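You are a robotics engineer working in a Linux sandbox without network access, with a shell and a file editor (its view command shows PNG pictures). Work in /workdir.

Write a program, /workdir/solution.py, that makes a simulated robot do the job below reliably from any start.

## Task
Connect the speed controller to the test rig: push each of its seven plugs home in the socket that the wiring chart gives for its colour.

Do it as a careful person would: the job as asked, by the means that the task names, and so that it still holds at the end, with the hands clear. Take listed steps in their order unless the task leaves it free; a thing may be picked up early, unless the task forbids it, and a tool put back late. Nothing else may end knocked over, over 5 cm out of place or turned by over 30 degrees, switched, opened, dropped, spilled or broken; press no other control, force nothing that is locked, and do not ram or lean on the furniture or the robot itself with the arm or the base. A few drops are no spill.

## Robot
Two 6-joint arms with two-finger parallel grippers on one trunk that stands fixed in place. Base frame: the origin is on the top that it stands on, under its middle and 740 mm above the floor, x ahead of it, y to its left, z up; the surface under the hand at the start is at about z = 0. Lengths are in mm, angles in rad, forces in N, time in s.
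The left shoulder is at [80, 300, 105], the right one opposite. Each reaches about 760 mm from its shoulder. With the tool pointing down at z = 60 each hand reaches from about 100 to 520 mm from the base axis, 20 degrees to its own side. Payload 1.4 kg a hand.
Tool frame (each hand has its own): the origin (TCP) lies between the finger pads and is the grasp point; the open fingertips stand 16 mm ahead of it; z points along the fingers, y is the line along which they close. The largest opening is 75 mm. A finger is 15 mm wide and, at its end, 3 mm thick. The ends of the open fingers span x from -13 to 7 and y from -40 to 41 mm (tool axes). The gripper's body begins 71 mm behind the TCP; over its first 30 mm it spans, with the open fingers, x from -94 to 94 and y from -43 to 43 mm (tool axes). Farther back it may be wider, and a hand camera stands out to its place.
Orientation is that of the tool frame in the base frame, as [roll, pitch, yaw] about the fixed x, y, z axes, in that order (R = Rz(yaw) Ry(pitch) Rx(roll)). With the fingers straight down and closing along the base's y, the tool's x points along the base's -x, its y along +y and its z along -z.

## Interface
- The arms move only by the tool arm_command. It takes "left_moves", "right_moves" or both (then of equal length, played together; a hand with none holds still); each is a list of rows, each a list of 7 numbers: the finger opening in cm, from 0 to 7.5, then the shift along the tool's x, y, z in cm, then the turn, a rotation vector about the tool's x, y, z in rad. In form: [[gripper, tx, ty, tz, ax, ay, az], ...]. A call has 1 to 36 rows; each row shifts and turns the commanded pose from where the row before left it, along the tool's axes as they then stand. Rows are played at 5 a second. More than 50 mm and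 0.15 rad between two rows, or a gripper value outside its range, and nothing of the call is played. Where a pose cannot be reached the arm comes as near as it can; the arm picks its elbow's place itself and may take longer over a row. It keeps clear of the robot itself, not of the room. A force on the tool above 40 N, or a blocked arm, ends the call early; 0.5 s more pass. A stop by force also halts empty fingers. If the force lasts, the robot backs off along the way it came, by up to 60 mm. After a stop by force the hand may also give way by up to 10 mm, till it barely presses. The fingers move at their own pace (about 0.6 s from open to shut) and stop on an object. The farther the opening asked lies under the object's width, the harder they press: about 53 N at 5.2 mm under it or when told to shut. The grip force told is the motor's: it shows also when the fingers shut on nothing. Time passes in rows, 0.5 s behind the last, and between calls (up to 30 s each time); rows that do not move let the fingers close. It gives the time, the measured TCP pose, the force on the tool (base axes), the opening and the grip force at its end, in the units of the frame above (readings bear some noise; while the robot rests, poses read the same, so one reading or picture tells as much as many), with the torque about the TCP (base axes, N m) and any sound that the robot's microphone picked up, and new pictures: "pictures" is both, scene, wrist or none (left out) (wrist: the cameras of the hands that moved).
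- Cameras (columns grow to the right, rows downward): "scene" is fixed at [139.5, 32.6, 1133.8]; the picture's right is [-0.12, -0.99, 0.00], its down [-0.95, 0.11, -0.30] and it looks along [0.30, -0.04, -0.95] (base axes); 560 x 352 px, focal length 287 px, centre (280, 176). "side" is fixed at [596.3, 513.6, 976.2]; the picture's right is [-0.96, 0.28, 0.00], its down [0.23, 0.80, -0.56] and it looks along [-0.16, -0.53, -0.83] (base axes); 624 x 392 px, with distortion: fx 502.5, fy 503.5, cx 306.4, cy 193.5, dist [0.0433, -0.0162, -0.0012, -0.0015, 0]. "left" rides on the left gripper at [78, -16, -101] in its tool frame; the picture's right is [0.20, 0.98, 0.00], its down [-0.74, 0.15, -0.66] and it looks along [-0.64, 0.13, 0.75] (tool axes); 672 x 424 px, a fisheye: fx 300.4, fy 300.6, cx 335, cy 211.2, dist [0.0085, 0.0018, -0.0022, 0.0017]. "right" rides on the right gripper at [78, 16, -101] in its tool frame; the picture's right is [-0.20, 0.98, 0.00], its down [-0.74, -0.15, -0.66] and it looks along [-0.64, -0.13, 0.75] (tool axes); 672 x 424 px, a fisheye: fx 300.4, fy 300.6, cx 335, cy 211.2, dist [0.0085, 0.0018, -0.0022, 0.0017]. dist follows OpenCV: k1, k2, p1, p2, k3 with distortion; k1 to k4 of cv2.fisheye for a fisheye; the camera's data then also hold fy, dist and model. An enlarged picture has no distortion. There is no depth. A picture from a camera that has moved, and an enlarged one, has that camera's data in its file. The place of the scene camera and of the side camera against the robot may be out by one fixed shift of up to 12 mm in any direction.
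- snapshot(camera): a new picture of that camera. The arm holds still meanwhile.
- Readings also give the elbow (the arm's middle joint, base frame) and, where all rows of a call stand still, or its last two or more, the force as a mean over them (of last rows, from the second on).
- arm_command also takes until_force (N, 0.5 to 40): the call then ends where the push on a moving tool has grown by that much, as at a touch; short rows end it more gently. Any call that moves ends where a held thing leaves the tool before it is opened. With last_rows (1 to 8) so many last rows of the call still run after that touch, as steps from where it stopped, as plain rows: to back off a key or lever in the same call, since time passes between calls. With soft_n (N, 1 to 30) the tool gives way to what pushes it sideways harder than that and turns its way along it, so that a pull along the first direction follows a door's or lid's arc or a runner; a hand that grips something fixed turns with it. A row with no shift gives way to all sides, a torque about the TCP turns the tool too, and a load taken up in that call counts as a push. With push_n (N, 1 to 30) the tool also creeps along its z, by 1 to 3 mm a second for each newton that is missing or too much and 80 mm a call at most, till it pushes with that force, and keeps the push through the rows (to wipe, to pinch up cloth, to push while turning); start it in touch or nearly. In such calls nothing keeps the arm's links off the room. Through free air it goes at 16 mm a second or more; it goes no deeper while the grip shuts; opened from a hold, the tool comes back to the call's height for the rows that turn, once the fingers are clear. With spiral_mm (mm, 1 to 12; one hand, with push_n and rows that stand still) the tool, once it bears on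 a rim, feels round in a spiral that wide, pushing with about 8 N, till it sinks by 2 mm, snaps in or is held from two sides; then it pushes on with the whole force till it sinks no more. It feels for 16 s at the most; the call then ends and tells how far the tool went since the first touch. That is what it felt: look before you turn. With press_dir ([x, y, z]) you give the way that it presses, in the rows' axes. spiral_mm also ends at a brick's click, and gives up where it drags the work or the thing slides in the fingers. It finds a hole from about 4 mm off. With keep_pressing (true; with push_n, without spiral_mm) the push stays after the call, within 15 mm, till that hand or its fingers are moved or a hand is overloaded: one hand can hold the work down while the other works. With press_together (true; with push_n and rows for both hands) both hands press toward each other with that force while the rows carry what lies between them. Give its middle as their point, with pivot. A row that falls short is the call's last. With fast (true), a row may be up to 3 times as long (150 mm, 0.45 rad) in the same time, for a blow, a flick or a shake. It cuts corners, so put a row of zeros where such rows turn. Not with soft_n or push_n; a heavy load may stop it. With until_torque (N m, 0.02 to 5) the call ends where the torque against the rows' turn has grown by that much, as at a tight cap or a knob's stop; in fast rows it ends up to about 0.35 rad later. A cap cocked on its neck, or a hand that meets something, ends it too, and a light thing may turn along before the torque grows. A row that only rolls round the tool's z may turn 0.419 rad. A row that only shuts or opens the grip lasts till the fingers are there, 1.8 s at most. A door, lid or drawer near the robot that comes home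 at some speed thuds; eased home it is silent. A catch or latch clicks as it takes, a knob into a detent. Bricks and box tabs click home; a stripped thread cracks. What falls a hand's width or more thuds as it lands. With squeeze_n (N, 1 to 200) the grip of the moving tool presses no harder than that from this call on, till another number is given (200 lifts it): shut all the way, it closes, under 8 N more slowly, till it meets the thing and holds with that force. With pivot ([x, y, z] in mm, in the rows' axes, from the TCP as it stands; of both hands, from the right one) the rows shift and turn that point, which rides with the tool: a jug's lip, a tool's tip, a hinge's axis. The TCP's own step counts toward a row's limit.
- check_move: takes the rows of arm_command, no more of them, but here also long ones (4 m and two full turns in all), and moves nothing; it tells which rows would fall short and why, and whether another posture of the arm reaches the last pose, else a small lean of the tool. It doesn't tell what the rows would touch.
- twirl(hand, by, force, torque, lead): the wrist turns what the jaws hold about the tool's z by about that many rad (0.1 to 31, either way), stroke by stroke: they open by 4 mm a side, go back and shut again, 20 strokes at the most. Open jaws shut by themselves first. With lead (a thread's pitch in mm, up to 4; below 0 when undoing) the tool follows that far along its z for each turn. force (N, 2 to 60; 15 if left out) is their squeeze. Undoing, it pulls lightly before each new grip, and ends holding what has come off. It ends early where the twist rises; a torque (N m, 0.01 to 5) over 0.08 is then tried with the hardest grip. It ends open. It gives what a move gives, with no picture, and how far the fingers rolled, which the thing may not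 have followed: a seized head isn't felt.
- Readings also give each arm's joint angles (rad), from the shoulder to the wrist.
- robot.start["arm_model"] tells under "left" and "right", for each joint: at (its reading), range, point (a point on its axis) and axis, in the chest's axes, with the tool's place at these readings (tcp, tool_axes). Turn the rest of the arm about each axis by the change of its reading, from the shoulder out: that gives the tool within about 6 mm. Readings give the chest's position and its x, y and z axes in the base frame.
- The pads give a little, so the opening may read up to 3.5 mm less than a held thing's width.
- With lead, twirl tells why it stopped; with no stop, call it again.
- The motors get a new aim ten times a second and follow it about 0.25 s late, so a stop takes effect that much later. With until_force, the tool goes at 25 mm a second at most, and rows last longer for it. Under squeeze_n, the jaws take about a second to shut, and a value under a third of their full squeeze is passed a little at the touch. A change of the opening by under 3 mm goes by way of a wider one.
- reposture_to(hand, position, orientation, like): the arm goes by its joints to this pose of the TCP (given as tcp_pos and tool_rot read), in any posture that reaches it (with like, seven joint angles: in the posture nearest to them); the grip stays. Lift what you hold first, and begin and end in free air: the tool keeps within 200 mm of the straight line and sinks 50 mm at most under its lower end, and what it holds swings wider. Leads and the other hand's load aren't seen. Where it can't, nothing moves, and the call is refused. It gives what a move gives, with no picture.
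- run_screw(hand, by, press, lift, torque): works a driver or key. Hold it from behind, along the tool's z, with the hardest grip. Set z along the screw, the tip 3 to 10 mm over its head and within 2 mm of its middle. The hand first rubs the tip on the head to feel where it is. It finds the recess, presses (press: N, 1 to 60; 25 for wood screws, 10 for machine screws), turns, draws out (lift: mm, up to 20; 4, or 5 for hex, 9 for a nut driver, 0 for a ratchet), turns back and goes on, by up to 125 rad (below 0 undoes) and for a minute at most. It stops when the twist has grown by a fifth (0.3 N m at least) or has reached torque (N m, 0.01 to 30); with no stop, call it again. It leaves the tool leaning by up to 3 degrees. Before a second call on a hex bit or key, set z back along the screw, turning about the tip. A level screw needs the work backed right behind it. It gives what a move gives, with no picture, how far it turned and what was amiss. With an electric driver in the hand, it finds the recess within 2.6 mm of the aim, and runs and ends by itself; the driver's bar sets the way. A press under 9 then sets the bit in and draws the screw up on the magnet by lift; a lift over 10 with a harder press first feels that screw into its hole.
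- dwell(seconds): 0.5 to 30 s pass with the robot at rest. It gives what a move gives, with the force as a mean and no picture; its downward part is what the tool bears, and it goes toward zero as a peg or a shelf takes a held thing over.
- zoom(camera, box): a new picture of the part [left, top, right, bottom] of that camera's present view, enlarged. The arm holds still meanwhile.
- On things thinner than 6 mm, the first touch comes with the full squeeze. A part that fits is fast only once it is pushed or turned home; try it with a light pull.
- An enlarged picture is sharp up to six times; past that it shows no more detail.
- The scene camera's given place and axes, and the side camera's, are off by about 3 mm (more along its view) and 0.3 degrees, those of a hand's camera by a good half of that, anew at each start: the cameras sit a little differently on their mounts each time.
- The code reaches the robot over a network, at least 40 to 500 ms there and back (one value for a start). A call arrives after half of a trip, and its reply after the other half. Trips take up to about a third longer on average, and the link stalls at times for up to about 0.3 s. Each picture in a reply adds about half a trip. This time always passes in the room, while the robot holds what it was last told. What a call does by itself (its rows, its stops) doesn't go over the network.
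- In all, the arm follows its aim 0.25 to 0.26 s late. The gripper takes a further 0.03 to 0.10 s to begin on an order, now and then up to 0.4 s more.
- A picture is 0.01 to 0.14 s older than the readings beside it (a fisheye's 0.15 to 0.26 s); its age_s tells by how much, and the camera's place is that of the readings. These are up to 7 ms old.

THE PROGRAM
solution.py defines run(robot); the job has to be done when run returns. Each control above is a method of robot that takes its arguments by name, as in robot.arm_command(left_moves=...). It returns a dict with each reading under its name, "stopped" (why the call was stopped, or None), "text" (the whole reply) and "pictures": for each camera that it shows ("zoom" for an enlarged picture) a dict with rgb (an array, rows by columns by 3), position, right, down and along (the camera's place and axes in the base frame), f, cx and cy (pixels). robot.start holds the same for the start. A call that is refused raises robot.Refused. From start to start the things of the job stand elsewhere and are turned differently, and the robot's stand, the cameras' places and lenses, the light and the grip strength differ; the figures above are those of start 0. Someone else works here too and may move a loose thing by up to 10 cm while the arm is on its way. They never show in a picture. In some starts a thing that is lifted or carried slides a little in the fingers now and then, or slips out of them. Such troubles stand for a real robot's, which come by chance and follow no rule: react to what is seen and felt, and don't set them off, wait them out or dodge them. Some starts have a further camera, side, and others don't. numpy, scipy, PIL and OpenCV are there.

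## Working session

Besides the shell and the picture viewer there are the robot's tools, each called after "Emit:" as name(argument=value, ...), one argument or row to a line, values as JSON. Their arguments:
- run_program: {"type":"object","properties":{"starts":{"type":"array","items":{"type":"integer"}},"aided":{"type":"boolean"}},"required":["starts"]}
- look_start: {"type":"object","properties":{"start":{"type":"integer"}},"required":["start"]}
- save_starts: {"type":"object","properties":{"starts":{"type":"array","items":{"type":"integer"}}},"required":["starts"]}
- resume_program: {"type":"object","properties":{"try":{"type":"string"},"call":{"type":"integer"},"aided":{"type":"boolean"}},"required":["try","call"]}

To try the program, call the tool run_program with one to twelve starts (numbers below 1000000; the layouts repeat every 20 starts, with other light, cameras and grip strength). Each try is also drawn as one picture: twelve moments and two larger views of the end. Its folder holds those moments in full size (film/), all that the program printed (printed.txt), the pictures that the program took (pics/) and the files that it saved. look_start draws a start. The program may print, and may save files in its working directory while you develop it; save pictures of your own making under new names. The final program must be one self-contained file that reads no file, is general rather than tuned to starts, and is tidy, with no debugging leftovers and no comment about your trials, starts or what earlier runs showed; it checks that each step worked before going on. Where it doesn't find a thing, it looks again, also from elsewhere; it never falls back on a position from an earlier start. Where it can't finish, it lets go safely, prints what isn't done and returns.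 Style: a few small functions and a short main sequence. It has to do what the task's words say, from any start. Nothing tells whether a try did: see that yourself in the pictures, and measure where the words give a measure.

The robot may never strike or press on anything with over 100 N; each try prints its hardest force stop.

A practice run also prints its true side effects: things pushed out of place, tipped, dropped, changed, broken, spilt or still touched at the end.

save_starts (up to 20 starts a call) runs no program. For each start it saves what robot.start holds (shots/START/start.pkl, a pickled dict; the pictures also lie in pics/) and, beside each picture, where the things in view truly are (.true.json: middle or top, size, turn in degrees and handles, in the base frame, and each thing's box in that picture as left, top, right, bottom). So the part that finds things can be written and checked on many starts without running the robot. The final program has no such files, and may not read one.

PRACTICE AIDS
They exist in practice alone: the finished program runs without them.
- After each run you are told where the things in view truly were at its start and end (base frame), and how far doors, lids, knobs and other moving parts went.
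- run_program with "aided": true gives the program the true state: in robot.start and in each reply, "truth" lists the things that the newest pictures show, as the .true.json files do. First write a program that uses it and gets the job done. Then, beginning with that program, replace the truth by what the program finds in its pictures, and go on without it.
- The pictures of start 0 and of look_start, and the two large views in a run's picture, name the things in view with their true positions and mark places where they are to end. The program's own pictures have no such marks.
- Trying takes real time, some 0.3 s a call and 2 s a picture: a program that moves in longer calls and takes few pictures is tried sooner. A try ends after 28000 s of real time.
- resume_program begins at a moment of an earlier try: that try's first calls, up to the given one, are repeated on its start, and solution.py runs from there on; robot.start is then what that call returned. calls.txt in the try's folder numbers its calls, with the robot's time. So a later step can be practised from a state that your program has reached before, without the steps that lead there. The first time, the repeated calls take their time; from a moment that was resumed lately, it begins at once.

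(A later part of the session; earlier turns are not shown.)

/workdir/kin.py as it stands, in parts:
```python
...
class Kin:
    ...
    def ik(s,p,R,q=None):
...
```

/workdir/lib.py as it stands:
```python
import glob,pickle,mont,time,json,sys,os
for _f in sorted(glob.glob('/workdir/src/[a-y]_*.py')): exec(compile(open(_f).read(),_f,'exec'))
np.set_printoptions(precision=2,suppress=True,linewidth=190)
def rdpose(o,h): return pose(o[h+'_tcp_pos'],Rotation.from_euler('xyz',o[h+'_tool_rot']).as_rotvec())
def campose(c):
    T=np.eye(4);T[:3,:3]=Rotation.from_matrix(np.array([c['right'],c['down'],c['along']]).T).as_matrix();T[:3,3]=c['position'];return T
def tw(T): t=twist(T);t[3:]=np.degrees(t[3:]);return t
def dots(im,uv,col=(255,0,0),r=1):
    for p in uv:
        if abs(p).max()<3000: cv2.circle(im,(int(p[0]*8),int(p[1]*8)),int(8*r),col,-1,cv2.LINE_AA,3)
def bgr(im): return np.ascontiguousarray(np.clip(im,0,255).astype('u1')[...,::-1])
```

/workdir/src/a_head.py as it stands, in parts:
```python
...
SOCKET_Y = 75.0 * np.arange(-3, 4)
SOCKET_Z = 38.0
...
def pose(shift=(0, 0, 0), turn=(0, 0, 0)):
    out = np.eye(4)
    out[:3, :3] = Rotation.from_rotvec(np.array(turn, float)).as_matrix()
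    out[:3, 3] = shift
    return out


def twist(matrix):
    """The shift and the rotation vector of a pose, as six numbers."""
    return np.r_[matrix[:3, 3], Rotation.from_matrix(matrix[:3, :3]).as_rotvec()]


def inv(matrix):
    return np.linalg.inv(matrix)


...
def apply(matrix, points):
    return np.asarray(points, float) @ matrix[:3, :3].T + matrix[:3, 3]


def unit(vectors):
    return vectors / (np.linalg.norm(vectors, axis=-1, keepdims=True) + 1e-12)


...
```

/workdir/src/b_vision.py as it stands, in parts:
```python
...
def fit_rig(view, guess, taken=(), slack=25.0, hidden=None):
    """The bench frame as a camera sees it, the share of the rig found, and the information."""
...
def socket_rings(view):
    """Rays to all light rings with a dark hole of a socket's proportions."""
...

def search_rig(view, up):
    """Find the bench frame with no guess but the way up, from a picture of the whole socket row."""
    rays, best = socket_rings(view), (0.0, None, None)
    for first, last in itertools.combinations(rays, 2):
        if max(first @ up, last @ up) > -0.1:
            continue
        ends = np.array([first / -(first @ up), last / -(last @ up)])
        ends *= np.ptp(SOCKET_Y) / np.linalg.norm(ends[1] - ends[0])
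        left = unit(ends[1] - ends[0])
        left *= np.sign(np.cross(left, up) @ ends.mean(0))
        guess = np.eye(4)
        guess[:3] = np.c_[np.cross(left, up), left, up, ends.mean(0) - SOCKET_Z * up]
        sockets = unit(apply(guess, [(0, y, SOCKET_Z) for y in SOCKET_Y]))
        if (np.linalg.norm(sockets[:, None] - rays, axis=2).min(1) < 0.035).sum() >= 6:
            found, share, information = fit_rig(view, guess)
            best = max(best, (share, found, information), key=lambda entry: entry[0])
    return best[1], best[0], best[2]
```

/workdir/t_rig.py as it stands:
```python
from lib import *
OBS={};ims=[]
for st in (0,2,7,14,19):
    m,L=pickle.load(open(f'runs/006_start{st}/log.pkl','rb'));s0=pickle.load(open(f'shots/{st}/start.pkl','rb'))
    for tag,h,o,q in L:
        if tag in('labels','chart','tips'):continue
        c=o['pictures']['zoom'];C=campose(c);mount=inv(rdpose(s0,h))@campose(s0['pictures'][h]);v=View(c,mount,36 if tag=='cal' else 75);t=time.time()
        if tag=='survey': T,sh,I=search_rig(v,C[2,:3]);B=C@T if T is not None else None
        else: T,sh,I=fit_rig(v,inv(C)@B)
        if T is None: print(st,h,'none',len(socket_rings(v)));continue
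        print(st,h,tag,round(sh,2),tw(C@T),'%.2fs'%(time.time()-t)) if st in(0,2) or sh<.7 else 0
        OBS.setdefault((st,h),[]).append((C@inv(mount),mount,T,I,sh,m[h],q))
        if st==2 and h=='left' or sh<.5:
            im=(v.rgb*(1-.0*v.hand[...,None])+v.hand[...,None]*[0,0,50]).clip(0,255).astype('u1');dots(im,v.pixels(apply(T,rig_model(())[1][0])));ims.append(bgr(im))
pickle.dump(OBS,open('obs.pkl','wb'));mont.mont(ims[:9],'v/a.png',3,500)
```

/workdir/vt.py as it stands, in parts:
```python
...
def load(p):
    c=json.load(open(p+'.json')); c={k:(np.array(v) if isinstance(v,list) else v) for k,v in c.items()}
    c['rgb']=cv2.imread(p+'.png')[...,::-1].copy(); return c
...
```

View /workdir/v/a.png

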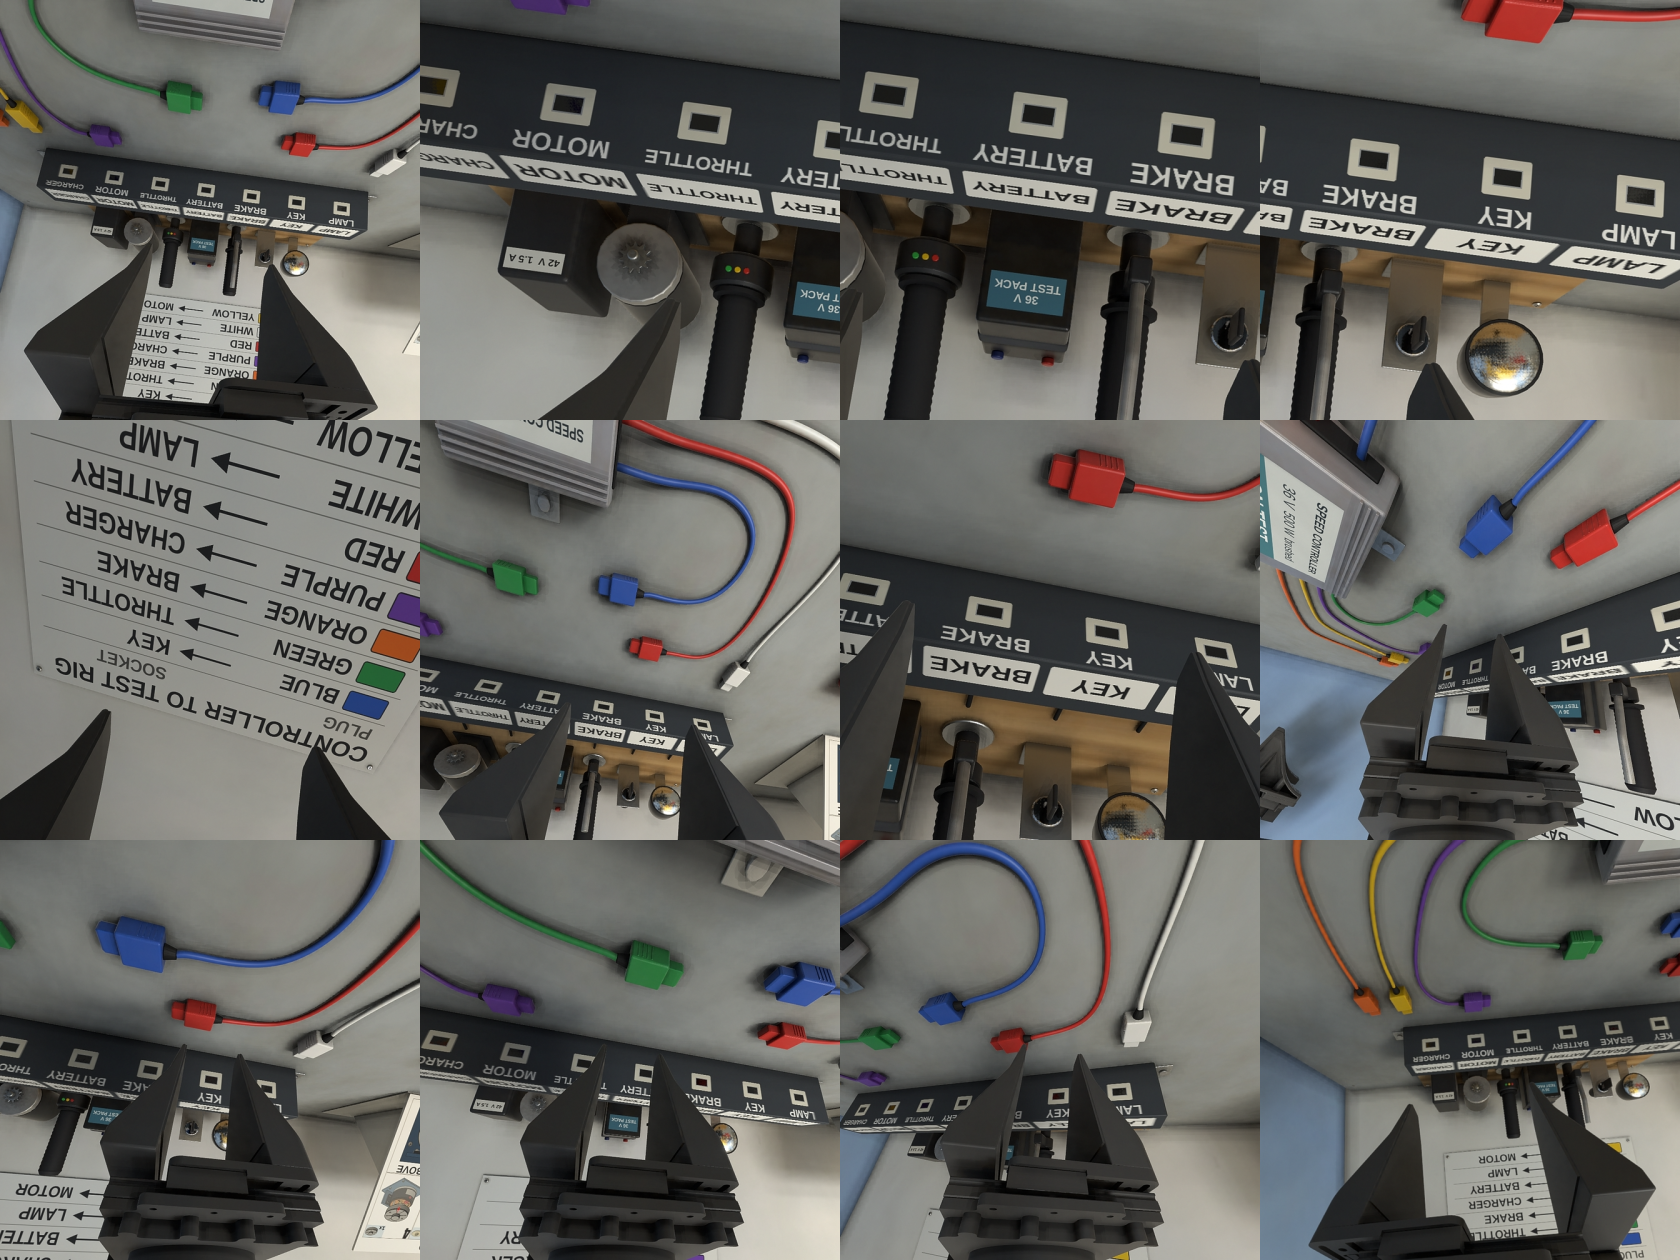

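```bash
cd /workdir; python3 - <<'EOF'
s=open('src/b_vision.py').read()
a=s.index("    for first, last in itertools.combinations(rays, 2):");b=s.index("            found, share, information = fit_rig(view, guess)")
s=s[:a]+'''    for pair, middle in itertools.product(itertools.combinations(rays, 2), rays):
        ranges = np.linalg.lstsq(np.transpose(pair), middle, rcond=None)[0]
        if ranges.min() < 0.2:
            continue
        ends = ranges[:, None] * pair
        ends *= np.ptp(SOCKET_Y) / np.linalg.norm(ends[1] - ends[0])
        left = unit(ends[1] - ends[0])
        left *= np.sign(np.cross(left, up) @ middle)
        ahead = unit(np.cross(left, up))
        guess = np.eye(4)
        guess[:3] = np.c_[ahead, left, np.cross(ahead, left), ends.mean(0)]
        guess = guess @ pose((0, 0, -SOCKET_Z))
        sockets = unit(apply(guess, [(0, y, SOCKET_Z) for y in SOCKET_Y]))
        if (np.linalg.norm(sockets[:, None] - rays, axis=2).min(1) < 0.01).sum() >= 6:
'''+s[b:]
open('src/b_vision.py','w').write(s)
EOF
python3 t_rig.py
```

```text
0 left survey 1.0 [490.3   50.63 -25.96   6.73   2.25  -3.29] 0.28s
0 left over 1.0 [467.13  31.65 -20.83   3.25   3.99  -4.59] 0.19s
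0 left cal 0.98 [484.28  22.78 -21.03   3.24   2.63  -4.35] 0.22s
0 left cal 0.99 [474.3   27.1  -32.89   4.32   4.18  -3.74] 0.17s
0 left cal 1.0 [491.59  33.39 -14.09   5.51   3.21  -4.1 ] 0.19s
0 left cal 0.95 [467.32  19.52 -26.39   2.56   3.9   -4.29] 0.14s
0 right none 6Traceback (most recent call last):
  File "/workdir/t_rig.py", line 9, in <module>
    else: T,sh,I=fit_rig(v,inv(C)@B)
                           ~~~~~~^~
ValueError: matmul: Input operand 1 does not have enough dimensions (has 0, gufunc core with signature (n?,k),(k,m?)->(n?,m?) requires 1)
```

```bash
cd /workdir; python3 - <<'EOF'
s=open('src/b_vision.py').read()
a=s.index("def search_rig")
s=s[:a]+'''def search_rig(view, up):
    """Fit the rig with no guess but the way up, from a picture of the whole socket row."""
    rays, tried, fits = socket_rings(view), [], [(None, 0.0, None)]
    for half, pair, middle in itertools.product((3, 2), itertools.combinations(rays, 2), rays):
        ranges = np.linalg.lstsq(np.transpose(pair), middle, rcond=None)[0]
        if ranges.min() < 0.2:
            continue
        ends = ranges[:, None] * pair
        ends *= np.ptp(SOCKET_Y[:2 * half + 1]) / np.linalg.norm(ends[1] - ends[0])
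        left = unit(ends[1] - ends[0])
        left *= np.sign(np.cross(left, up) @ middle)
        ahead = unit(np.cross(left, up))
        row = np.vstack([np.c_[ahead, left, np.cross(ahead, left), ends.mean(0)], (0, 0, 0, 1)])
        for y in SOCKET_Y[half:-half]:
            guess = row @ pose((0, -y, -SOCKET_Z))
            sockets = unit(apply(guess, [(0, y, SOCKET_Z) for y in SOCKET_Y]))
            hits = (np.linalg.norm(sockets[:, None] - rays, axis=2).min(1) < 0.01).sum()
            if hits >= 4 and all(np.linalg.norm(guess[:3, 3] - old) > 30 for old in tried):
                tried.append(guess[:3, 3])
                fits.append(fit_rig(view, guess))
    return max(fits, key=lambda fit: fit[1])

'''
open('src/b_vision.py','w').write(s)
EOF
python3 t_rig.py
```

```text
0 left survey 1.0 [490.3   50.63 -25.96   6.73   2.25  -3.29] 4.26s
0 left over 1.0 [467.13  31.65 -20.83   3.25   3.99  -4.59] 0.19s
0 left cal 0.98 [484.28  22.78 -21.03   3.24   2.63  -4.35] 0.22s
0 left cal 0.99 [474.3   27.1  -32.89   4.32   4.18  -3.74] 0.19s
0 left cal 1.0 [491.59  33.39 -14.09   5.51   3.21  -4.1 ] 0.21s
0 left cal 0.95 [467.32  19.52 -26.39   2.56   3.9   -4.29] 0.15s
0 right survey 1.0 [484.85  43.34  16.31   2.72  -1.21   1.13] 2.70s
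0 right over 0.98 [492.09  35.75  16.82   2.64  -2.55   1.1 ] 0.18s
0 right cal 0.96 [488.4   34.93  21.08   2.9   -2.89   1.34] 0.20s
0 right cal 0.95 [487.24  29.41  17.64   1.65  -2.25   1.02] 0.17s
0 right cal 0.96 [486.56  35.4   12.58   2.87  -1.25   1.25] 0.19s
0 right cal 0.95 [487.74  28.17  19.66   1.71  -3.43   1.19] 0.17s
2 left survey 1.0 [491.68  60.9    6.65  -0.61  -0.77  -0.96] 4.43s
2 left over 1.0 [490.83  63.17   4.16  -0.69  -1.31  -1.3 ] 0.25s
2 left cal 0.97 [492.08  60.5    7.02  -1.08  -1.67  -1.47] 0.25s
2 left cal 1.0 [488.3   65.79   4.37  -0.03  -1.19  -1.22] 0.26s
2 left cal 1.0 [490.26  62.36   3.92  -0.74  -0.73  -1.26] 0.21s
2 left cal 0.95 [488.34  65.17   5.23  -0.24  -1.59  -1.38] 0.15s
2 right survey 1.0 [497.    89.81  26.68   2.45  -2.63   0.03] 3.00s
2 right over 1.0 [502.11  78.73  13.42   0.85  -3.85   0.48] 0.15s
2 right cal 0.97 [494.57  81.02  18.82   1.23  -3.91   0.49] 0.15s
2 right cal 0.99 [496.28  74.74  16.46   0.35  -3.61  -0.06] 0.12s
2 right cal 0.99 [493.08  83.88  17.36   2.04  -3.1    0.24] 0.14s
2 right cal 0.95 [495.15  72.92  10.55  -0.25  -3.91   0.52] 0.18s
```

```bash
cd /workdir; cat > t_cal.py <<'EOF'
from lib import *
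from kin import Kin
OBS=pickle.load(open('obs.pkl','rb'))
def model(kind,st,h):
    s0=pickle.load(open(f'shots/{st}/start.pkl','rb'));K=Kin(s0,h);D=OBS[st,h]
    Q=[K.ik(d[0][:3,3],d[0][:3,:3],d[6])[0] for d in D]
    def fk(q):
        p,R,J=K.fk(q);T=np.eye(4);T[:3,:3]=R;T[:3,3]=p;return T,J
    def errs(x):
        B=pose((x[6],x[7],x[12]),(x[13],x[14],x[8]));out=[]
        for d,q in zip(D,Q):
            T,J=fk(q);com=T[:3,:3]@[-44,0,-110]
            tau=(J.T@np.r_[0,0,-1,np.cross(com,[0,0,-1])])/1000
            T=fk(q+x[:6]+x[15:21]*tau)[0]@pose(x[9:12])
            M=B@inv(d[2])@inv(d[1]);out.append(np.r_[M[:3,3]-T[:3,3],np.degrees(twist(M@inv(T))[3:])])
        return np.array(out)
    sig=np.r_[[.04]*6,100,100,.05,[1.5]*3,[1,.002,.002] if kind<2 else [5,.02,.02],[1e-5]*6 if kind<1 else [.05,.05,.05,.2,.2,.2]]
    x0=np.zeros(21);x0[6]=490
    o=least_squares(lambda x:np.r_[(errs(x)/[1,1,1,.3,.3,.3]).ravel(),(x-x0)/sig],x0,x_scale=sig)
    return o.x,errs(o.x)
for st,h in OBS:
    for kind in (0,1):
        x,e=model(kind,st,h);print(st,h,kind,'dq',np.degrees(x[:6]).round(1),'rig',x[6:8].round(0),np.degrees(x[8]).round(1),'rms',np.sqrt((e**2).mean(0)), x[15:21] if kind else '')
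EOF
python3 t_cal.py
```

```text
0 left 0 dq [-0.1  0.3 -0.8 -4.2 -0.4  4.4] rig [510.  15.] -0.3 rms [0.72 0.76 0.69 0.15 0.2  0.2 ] 
0 left 1 dq [-0.1 -0.3 -0.9 -4.3 -0.4  4.4] rig [510.  15.] -0.3 rms [0.68 0.74 0.57 0.14 0.22 0.18] [ 0.    0.02  0.01  0.05  0.08 -0.  ]
0 right 0 dq [0.2 0.5 0.3 2.7 1.6 1.5] rig [479.  18.] -0.5 rms [0.28 0.54 0.53 0.18 0.2  0.14] 
0 right 1 dq [ 0.2 -0.2  0.3  2.7  1.6  1.5] rig [478.  18.] -0.5 rms [0.29 0.47 0.36 0.16 0.21 0.13] [-0.    0.02  0.01 -0.    0.08  0.  ]
2 left 0 dq [0.2 0.3 0.  1.2 0.4 1.5] rig [484.  67.] -0.0 rms [0.62 0.39 0.45 0.17 0.09 0.11] 
2 left 1 dq [ 0.2  0.1 -0.1  1.1  0.4  1.4] rig [484.  68.] -0.1 rms [0.53 0.4  0.42 0.14 0.12 0.08] [ 0.    0.01  0.01  0.05  0.13 -0.  ]
2 right 0 dq [-0.2  0.1  0.4  3.3 -0.7  0.7] rig [477.  70.] -0.2 rms [0.53 0.39 0.59 0.13 0.1  0.17] 
2 right 1 dq [-0.2 -0.4  0.3  3.3 -0.6  0.6] rig [476.  70.] -0.2 rms [0.51 0.32 0.49 0.12 0.13 0.15] [-0.    0.02  0.01  0.02  0.07 -0.  ]
7 left 0 dq [ 0.3  0.   0.5  2.4  0.9 -1.5] rig [479.  71.] 0.1 rms [0.61 0.71 0.54 0.16 0.19 0.13] 
7 left 1 dq [ 0.3 -0.6  0.3  2.3  0.9 -1.5] rig [478.  71.] 0.1 rms [0.6  0.64 0.29 0.13 0.16 0.15] [ 0.    0.03  0.01  0.02 -0.07  0.  ]
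7 right 0 dq [0.  0.  0.2 2.1 0.9 0.6] rig [483.  68.] -0.5 rms [0.42 0.42 0.33 0.14 0.09 0.2 ] 
7 right 1 dq [-0.  -0.5  0.2  2.1  0.9  0.6] rig [482.  68.] -0.4 rms [0.38 0.34 0.22 0.11 0.11 0.18] [ 0.    0.02  0.    0.02  0.1  -0.  ]
14 left 0 dq [-0.1  0.1 -0.5 -2.4 -2.4 -1.3] rig [502.  14.] -0.3 rms [0.59 0.5  0.33 0.06 0.09 0.1 ] 
14 left 1 dq [-0.1 -0.3 -0.6 -2.5 -2.4 -1.4] rig [501.  14.] -0.3 rms [0.49 0.5  0.24 0.02 0.11 0.07] [-0.    0.02  0.01  0.05  0.12 -0.  ]
14 right 0 dq [-0.1  0.2  0.6  5.1  1.6 -1.9] rig [470.  89.] -0.5 rms [1.17 0.64 0.71 0.14 0.24 0.19] 
14 right 1 dq [-0.1 -0.6  0.6  5.1  1.6 -1.9] rig [469.  88.] -0.5 rms [1.15 0.54 0.62 0.12 0.21 0.18] [-0.    0.03  0.01  0.01  0.13 -0.  ]
19 left 0 dq [-0.1  0.2 -0.2 -1.1 -0.9 -1.7] rig [496. -29.] -0.1 rms [0.36 0.41 0.65 0.09 0.12 0.14] 
19 left 1 dq [-0.2 -0.2 -0.5 -1.2 -0.9 -1.7] rig [496. -29.] -0.1 rms [0.31 0.39 0.51 0.09 0.15 0.13] [0.   0.02 0.02 0.02 0.07 0.  ]
19 right 0 dq [ 0.5 -0.3  0.7  3.   2.7  0.5] rig [476. -35.] -0.6 rms [0.37 0.52 0.48 0.06 0.11 0.13] 
19 right 1 dq [ 0.5 -0.9  0.8  2.9  2.7  0.5] rig [476. -35.] -0.6 rms [0.29 0.4  0.42 0.04 0.12 0.12] [-0.    0.02  0.    0.04  0.05 -0.  ]
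```

```bash
cd /workdir && ls && cat src/a_head.py && cat src/b_vision.py
```

```text
fitgeo.py
fitplug.py
geo.pkl
kin.py
lib.py
mont.py
obs.pkl
pics
runs
shots
solution.py
src
start0
t_cal.py
t_rig.py
v
vt.py
"""Plug the speed controller's seven leads into the test rig, as the wiring chart says.

Everything is measured with the hand cameras.  Lengths are mm, forces N, poses 4x4 matrices.
Bench frame: origin on the bench under the middle socket, x into the rig, y left, z up.
Plug frame: origin in the middle of the body, x toward the nose, y across its wide side.
"""
import itertools

import cv2
import numpy as np
from scipy.optimize import least_squares, linear_sum_assignment
from scipy.spatial.transform import Rotation

# The rig: a row of framed sockets in its front face, and a label on top over each.
SOCKET_Y = 75.0 * np.arange(-3, 4)
SOCKET_Z = 38.0
FRAME_HALF, HOLE_HALF = (13.6, 11.15), (7.6, 4.6)
RIG_TOP, RIG_FOOT, RIG_HALF, RIG_DEPTH = 70.0, 1.3, 270.0, 45.0
LABEL_HALF, LABEL_X = 34.15, (4.9, 31.9)

# A plug: body and nose as rounded boxes (middle, half sizes, edge radius).
BODY = (np.zeros(3), np.array([13.0, 10.5, 8.0]), 1.5)
NOSE = (np.array([18.0, 0.0, 0.0]), np.array([7.0, 7.25, 4.4]), 1.5)
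BODY_FRONT, NOSE_TIP = 13.0, 25.0
HUES = {"red": 0.0, "orange": 20.0, "yellow": 47.0, "green": 133.0, "blue": 222.0, "purple": 271.0}
COLOURS = (*HUES, "white")

# The hand, in the tool frame.  A finger's y counts outward from its pad.
FINGER = np.array([[7, 0, 16], [7, 2, 16], [-5, 0, 16], [-5, 2, 16], [7, 7, -17], [-27, 0, -7],
                   [-27, 6, -7], [7, 15, -35], [7, 23, -52], [7, 23, -68], [7, 0, -68],
                   [-49, 0, -30], [-49, 13, -30], [-90, 0, -50], [-90, 23, -52]], float)
PALM = np.array(list(itertools.product((-94, 12), (-43, 43), (-101, -61))), float)
JOINT_STIFFNESS = np.array([80.0, 80.0, 80.0, 10.0, 10.0, 10.0])  # N m / rad


class Setback(Exception):
    """A step did not work out."""


# ---------------------------------------------------------------- poses

def pose(shift=(0, 0, 0), turn=(0, 0, 0)):
    out = np.eye(4)
    out[:3, :3] = Rotation.from_rotvec(np.array(turn, float)).as_matrix()
    out[:3, 3] = shift
    return out


def twist(matrix):
    """The shift and the rotation vector of a pose, as six numbers."""
    return np.r_[matrix[:3, 3], Rotation.from_matrix(matrix[:3, :3]).as_rotvec()]


def inv(matrix):
    return np.linalg.inv(matrix)


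def adjoint(matrix):
    """Turns a small motion given in a frame into the same motion given in that frame's parent."""
    turn = matrix[:3, :3]
    return np.block([[turn, np.cross(matrix[:3, 3], turn.T).T], [np.zeros((3, 3)), turn]])


def apply(matrix, points):
    return np.asarray(points, float) @ matrix[:3, :3].T + matrix[:3, 3]


def unit(vectors):
    return vectors / (np.linalg.norm(vectors, axis=-1, keepdims=True) + 1e-12)


def level(position, yaw=0.0):
    """A level frame at a position, turned by yaw degrees."""
    return pose(position, (0, 0, np.radians(yaw)))


def hand_pose(position, yaw, tilt, roll=0.0):
    """The tool pointing down, then tilted forward by tilt degrees toward the heading yaw."""
    return (level(position, yaw) @ pose(turn=(np.radians(roll), 0, 0))
            @ pose(turn=(0, np.pi - np.radians(tilt), 0)))


def heading(matrix):
    return np.degrees(np.arctan2(matrix[1, 0], matrix[0, 0]))


# ---------------------------------------------------------------- pictures and model fitting

def hand_parts(gap):
    """Point sets whose convex hulls cover the two fingers and the palm."""
    finger = FINGER + [0, gap / 2, 0]
    return [finger, finger * [1, -1, 1], PALM]


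class View:
    """An enlarged picture of a hand camera.  Its methods take poses in the camera's frame."""

    def __init__(self, picture, mount, gap):
        self.rgb = cv2.GaussianBlur(np.asarray(picture["rgb"], np.float32), (0, 0), 0.7)
        self.grey = self.rgb.mean(axis=2)
        self.f = picture["f"]
        self.centre = np.array([picture["cx"], picture["cy"]]) - 0.5
        self.size = np.array(self.grey.shape[::-1])
        self.hand = np.zeros(self.grey.shape, np.float32)
        for part in hand_parts(gap):
            self.paint(self.hand, apply(inv(mount), part), 1.0)
        margin = 2 * int(self.f / 70) + 1
        self.hand = cv2.dilate(self.hand, np.ones((margin, margin)))

    def pixels(self, points):
        return self.centre + self.f * points[..., :2] / np.maximum(points[..., 2:], 5.0)

    def ray(self, pixel):
        return unit(np.r_[(np.asarray(pixel) - self.centre) / self.f, 1.0])

    def shows(self, points, border=3):
        """Which points lie inside the picture."""
        at = self.pixels(points)
        return (points[:, 2] > 20) & (at > border).all(1) & (at < self.size - border).all(1)

    def sample(self, field, pixels, outside=0.0):
        pixels = pixels.astype(np.float32)
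        return cv2.remap(field, pixels[..., 0], pixels[..., 1], cv2.INTER_LINEAR,
                         borderValue=(outside,) * 3)

    def paint(self, canvas, points, value, origin=(0, 0), scale=1.0):
        if points[:, 2].min() > 5:
            at = (self.pixels(points) - origin) * scale * 8
            cv2.fillConvexPoly(canvas, cv2.convexHull(at.astype(np.int32)), value, shift=3)

    def flatten(self, field, plane, width, height, scale):
        """A square-on picture of a patch round a plane's origin: its x right, its y down."""
        x, y = np.meshgrid(np.arange(-width / 2, width / 2, 1 / scale),
                           np.arange(-height / 2, height / 2, 1 / scale))
        return self.sample(field, self.pixels(apply(plane, np.dstack([x, y, 0 * x]))))


def match(view, field, guesses, patches, slack, px_per_mm=1.5):
    """Slide each guess across the picture by up to slack; return the best score and its pose.

    Patches are (points, weight) in the thing's frame: where the field should be high or low.
    """
    best = (-np.inf, guesses[0])
    distance = guesses[0][2, 3]
    scale = min(1.0, px_per_mm * distance / view.f)
    pad = int(slack * view.f / distance * scale) + 1
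    small = cv2.resize(field, None, fx=scale, fy=scale, interpolation=cv2.INTER_AREA)
    padded = cv2.copyMakeBorder(small, pad, pad, pad, pad, cv2.BORDER_CONSTANT, value=0)
    for guess in guesses:
        placed = [(apply(guess, points), weight) for points, weight in patches]
        at = view.pixels(np.vstack([points for points, _ in placed])) * scale
        low = np.maximum(at.min(0), 0).astype(int)
        high = np.minimum(at.max(0) + 1, small.shape[::-1]).astype(int)
        if (high - low).min() < 4:
            continue
        template = np.zeros((high - low)[::-1], np.float32)
        for points, weight in placed:
            view.paint(template, points, weight, low / scale, scale)
        window = padded[low[1]:high[1] + 2 * pad, low[0]:high[0] + 2 * pad]
        _, score, _, place = cv2.minMaxLoc(cv2.matchTemplate(window, template, cv2.TM_CCORR))
        score /= np.abs(template).sum() + 1e-6
        if score > best[0]:
            shift = (np.array(place) - pad) / scale * distance / view.f
            best = (score, pose((*shift, 0)) @ guess)
    return best


def find_edges(view, field, at, normals, reach, contrast):
    """Along each normal, how far off the field falls most steeply, and whether it clearly does."""
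    steps = np.arange(-np.ceil(reach) - 2, np.ceil(reach) + 2.1, 0.5)
    profile = view.sample(field, at[:, None] + steps[:, None] * normals[:, None])
    fall = np.maximum(profile[:, :-4] - profile[:, 4:], 0)
    steps = steps[2:-2]
    peak = (fall * np.exp(-0.5 * (steps / (1.5 * reach)) ** 2)).argmax(1)
    top = fall[np.arange(len(at)), peak]
    crest = np.maximum(fall - 0.6 * top[:, None], 0) * (np.abs(steps - steps[peak, None]) <= 2.5)
    return (crest * steps).sum(1) / (crest.sum(1) + 1e-9), top > contrast


def fit_edges(view, field, guess, outline, spread, reaches, contrast):
    """Refine a pose until the thing's outline lies on falling edges of the field.

    outline(pose) gives points with their tangents and outward directions, spread the guess's
    uncertainty in the thing's frame, reaches the search widths in mm, coarse to fine.
    Returns the pose, the share of the outline that was found, and the information matrix.
    """
    found, share, prior = guess, 0.0, np.diag(1 / np.square(spread))
    information = np.zeros((6, 6))
    for reach in reaches:
        local, tangents, outward = outline(found)
        points, turn = apply(found, local), found[:3, :3]
        keep = view.shows(points)
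        if keep.sum() < 12:
            return guess, 0.0, information
        local, points, tangents, outward = local[keep], points[keep], tangents[keep], outward[keep]
        at = view.pixels(points)
        normals = unit((view.pixels(points + 0.1 * tangents @ turn.T) - at)[:, ::-1] * [1, -1])
        outside = view.pixels(points + 0.1 * outward @ turn.T) - at
        normals *= np.sign((outside * normals).sum(1, keepdims=True))
        reach_px = max(2.0, reach * view.f / np.median(points[:, 2]))
        offsets, clear = find_edges(view, field, at, normals, reach_px, contrast)
        depth = points[:, 2:]
        by_shift = view.f / depth * np.c_[normals, -(normals * points[:, :2] / depth).sum(1)] @ turn
        jacobian = np.c_[by_shift, np.cross(local, by_shift)]
        drift, step = twist(inv(guess) @ found), np.zeros(6)
        for width in reach_px * np.array([1.0, 0.5, 0.3, 0.2, 0.2]):
            weights = clear / (1 + ((offsets - jacobian @ step) / width) ** 2) ** 2
            weights /= (0.6 + width) ** 2 * 2
            information = jacobian.T @ (weights[:, None] * jacobian)
            step = np.linalg.solve(information + prior, jacobian.T @ (weights * offsets) - prior @ drift)
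        share = np.mean(clear & (np.abs(offsets - jacobian @ step) < 0.4 * reach_px))
        found = found @ pose(step[:3], step[3:])
    return found, share, information


# ---------------------------------------------------------------- the rig

def rectangle(middle, first, second):
    """Corners, in order, of a rectangle with the given half sides."""
    return np.array(middle, float) + np.array([[-1, -1], [1, -1], [1, 1], [-1, 1]]) @ [first, second]


def rig_model(taken):
    """The rig's light and dark patches and its light-to-dark edges, without taken sockets."""
    patches, edges = [], []

    def border(corners, sign, count):
        for start, end in zip(corners, np.roll(corners, -1, 0)):
            outward = sign * unit((start + end) / 2 - corners.mean(0))
            edges.extend((start + t * (end - start), unit(end - start), outward)
                         for t in np.linspace(0.15, 0.85, count))

    for index, y in enumerate(SOCKET_Y):
        label = rectangle((np.mean(LABEL_X), y, RIG_TOP), (np.ptp(LABEL_X) / 2, 0, 0), (0, LABEL_HALF, 0))
        patches += [(rectangle((0, y, 30), (0, 37.5, 0), (0, 0, 24)), -0.25), (label, 0.3)]
        border(label, 1, 8)
        edges += [((0, y + dy, RIG_FOOT), (0, 1, 0), (0, 0, 1)) for dy in np.linspace(-33, 33, 10)]
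        if index not in taken:
            for (wide, high), sign in ((FRAME_HALF, 1), (HOLE_HALF, -1)):
                corners = rectangle((0, y, SOCKET_Z), (0, wide, 0), (0, 0, high))
                patches.append((corners, 1.0 * sign))
                border(corners, sign, 8 if sign > 0 else 4)
    return patches, np.array(edges, float).transpose(1, 0, 2)


def fit_rig(view, guess, taken=(), slack=25.0, hidden=None):
    """The bench frame as a camera sees it, the share of the rig found, and the information."""
    patches, (points, tangents, outward) = rig_model(taken)
    hidden = view.hand if hidden is None else np.maximum(view.hand, hidden)
    sockets = apply(guess, [(0, y, SOCKET_Z) for y in SOCKET_Y])
    middle = view.ray(view.size / 2)
    pivot = pose((0, SOCKET_Y[np.argmax(unit(sockets) @ middle)], SOCKET_Z))
    points = points - pivot[:3, 3]
    found = guess @ pivot
    if slack:
        dark, light = np.percentile(view.grey[hidden == 0], (10, 99))
        field = np.clip(2.5 * (view.grey - dark) / (light - dark) - 1, -1, 1) * (1 - hidden)
        guesses = [found @ pose(found[2, :3] * dz, found[2, :3] * np.radians(turn))
                   for dz in (0, -10, 10) for turn in (0, -2, 2, -4, 4)]
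        found = match(view, field.astype(np.float32), guesses,
                      [(corners - pivot[:3, 3], weight) for corners, weight in patches], slack, 0.8)[1]

    def outline(at):
        free = view.sample(hidden, view.pixels(apply(at, points))[None])[0] == 0
        return points[free], tangents[free], outward[free]

    spread = (10, 10, 10, 0.05, 0.05, 0.05) if slack else (4, 4, 4, 0.012, 0.012, 0.012)
    found, share, information = fit_edges(view, view.grey, found, outline, spread,
                                          (5, 4, 3, 2, 1.2, 0.8, 0.8), 10.0)
    carry = adjoint(inv(pivot))
    return found @ inv(pivot), share, carry.T @ information @ carry


def socket_rings(view):
    """Rays to all light rings with a dark hole of a socket's proportions."""
    rays = []
    for limit in np.linspace(0.35, 0.7, 4) * np.percentile(view.grey, 99):
        contours, tree = cv2.findContours((view.grey > limit).astype(np.uint8), cv2.RETR_CCOMP,
                                          cv2.CHAIN_APPROX_NONE)
        for contour, (_, _, child, parent) in zip(contours, tree[0] if contours else ()):
            area = cv2.contourArea(contour)
            if parent >= 0 or child < 0 or area < 60 or tree[0][child][0] >= 0:
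                continue
            solid = area > 0.88 * cv2.contourArea(cv2.convexHull(contour))
            ray = view.ray(contour[:, 0].mean(0))
            if (solid and 0.1 < cv2.contourArea(contours[child]) / area < 0.5
                    and all(np.linalg.norm(ray - other) > 0.01 for other in rays)):
                rays.append(ray)
    return np.array(rays).reshape(-1, 3)


def search_rig(view, up):
    """Fit the rig with no guess but the way up, from a picture of the whole socket row."""
    rays, tried, fits = socket_rings(view), [], [(None, 0.0, None)]
    for half, pair, middle in itertools.product((3, 2), itertools.combinations(rays, 2), rays):
        ranges = np.linalg.lstsq(np.transpose(pair), middle, rcond=None)[0]
        if ranges.min() < 0.2:
            continue
        ends = ranges[:, None] * pair
        ends *= np.ptp(SOCKET_Y[:2 * half + 1]) / np.linalg.norm(ends[1] - ends[0])
        left = unit(ends[1] - ends[0])
        left *= np.sign(np.cross(left, up) @ middle)
        ahead = unit(np.cross(left, up))
        row = np.vstack([np.c_[ahead, left, np.cross(ahead, left), ends.mean(0)], (0, 0, 0, 1)])
        for y in SOCKET_Y[half:-half]:
            guess = row @ pose((0, -y, -SOCKET_Z))
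            sockets = unit(apply(guess, [(0, y, SOCKET_Z) for y in SOCKET_Y]))
            hits = (np.linalg.norm(sockets[:, None] - rays, axis=2).min(1) < 0.01).sum()
            if hits >= 4 and all(np.linalg.norm(guess[:3, 3] - old) > 30 for old in tried):
                tried.append(guess[:3, 3])
                fits.append(fit_rig(view, guess))
    return max(fits, key=lambda fit: fit[1])
```

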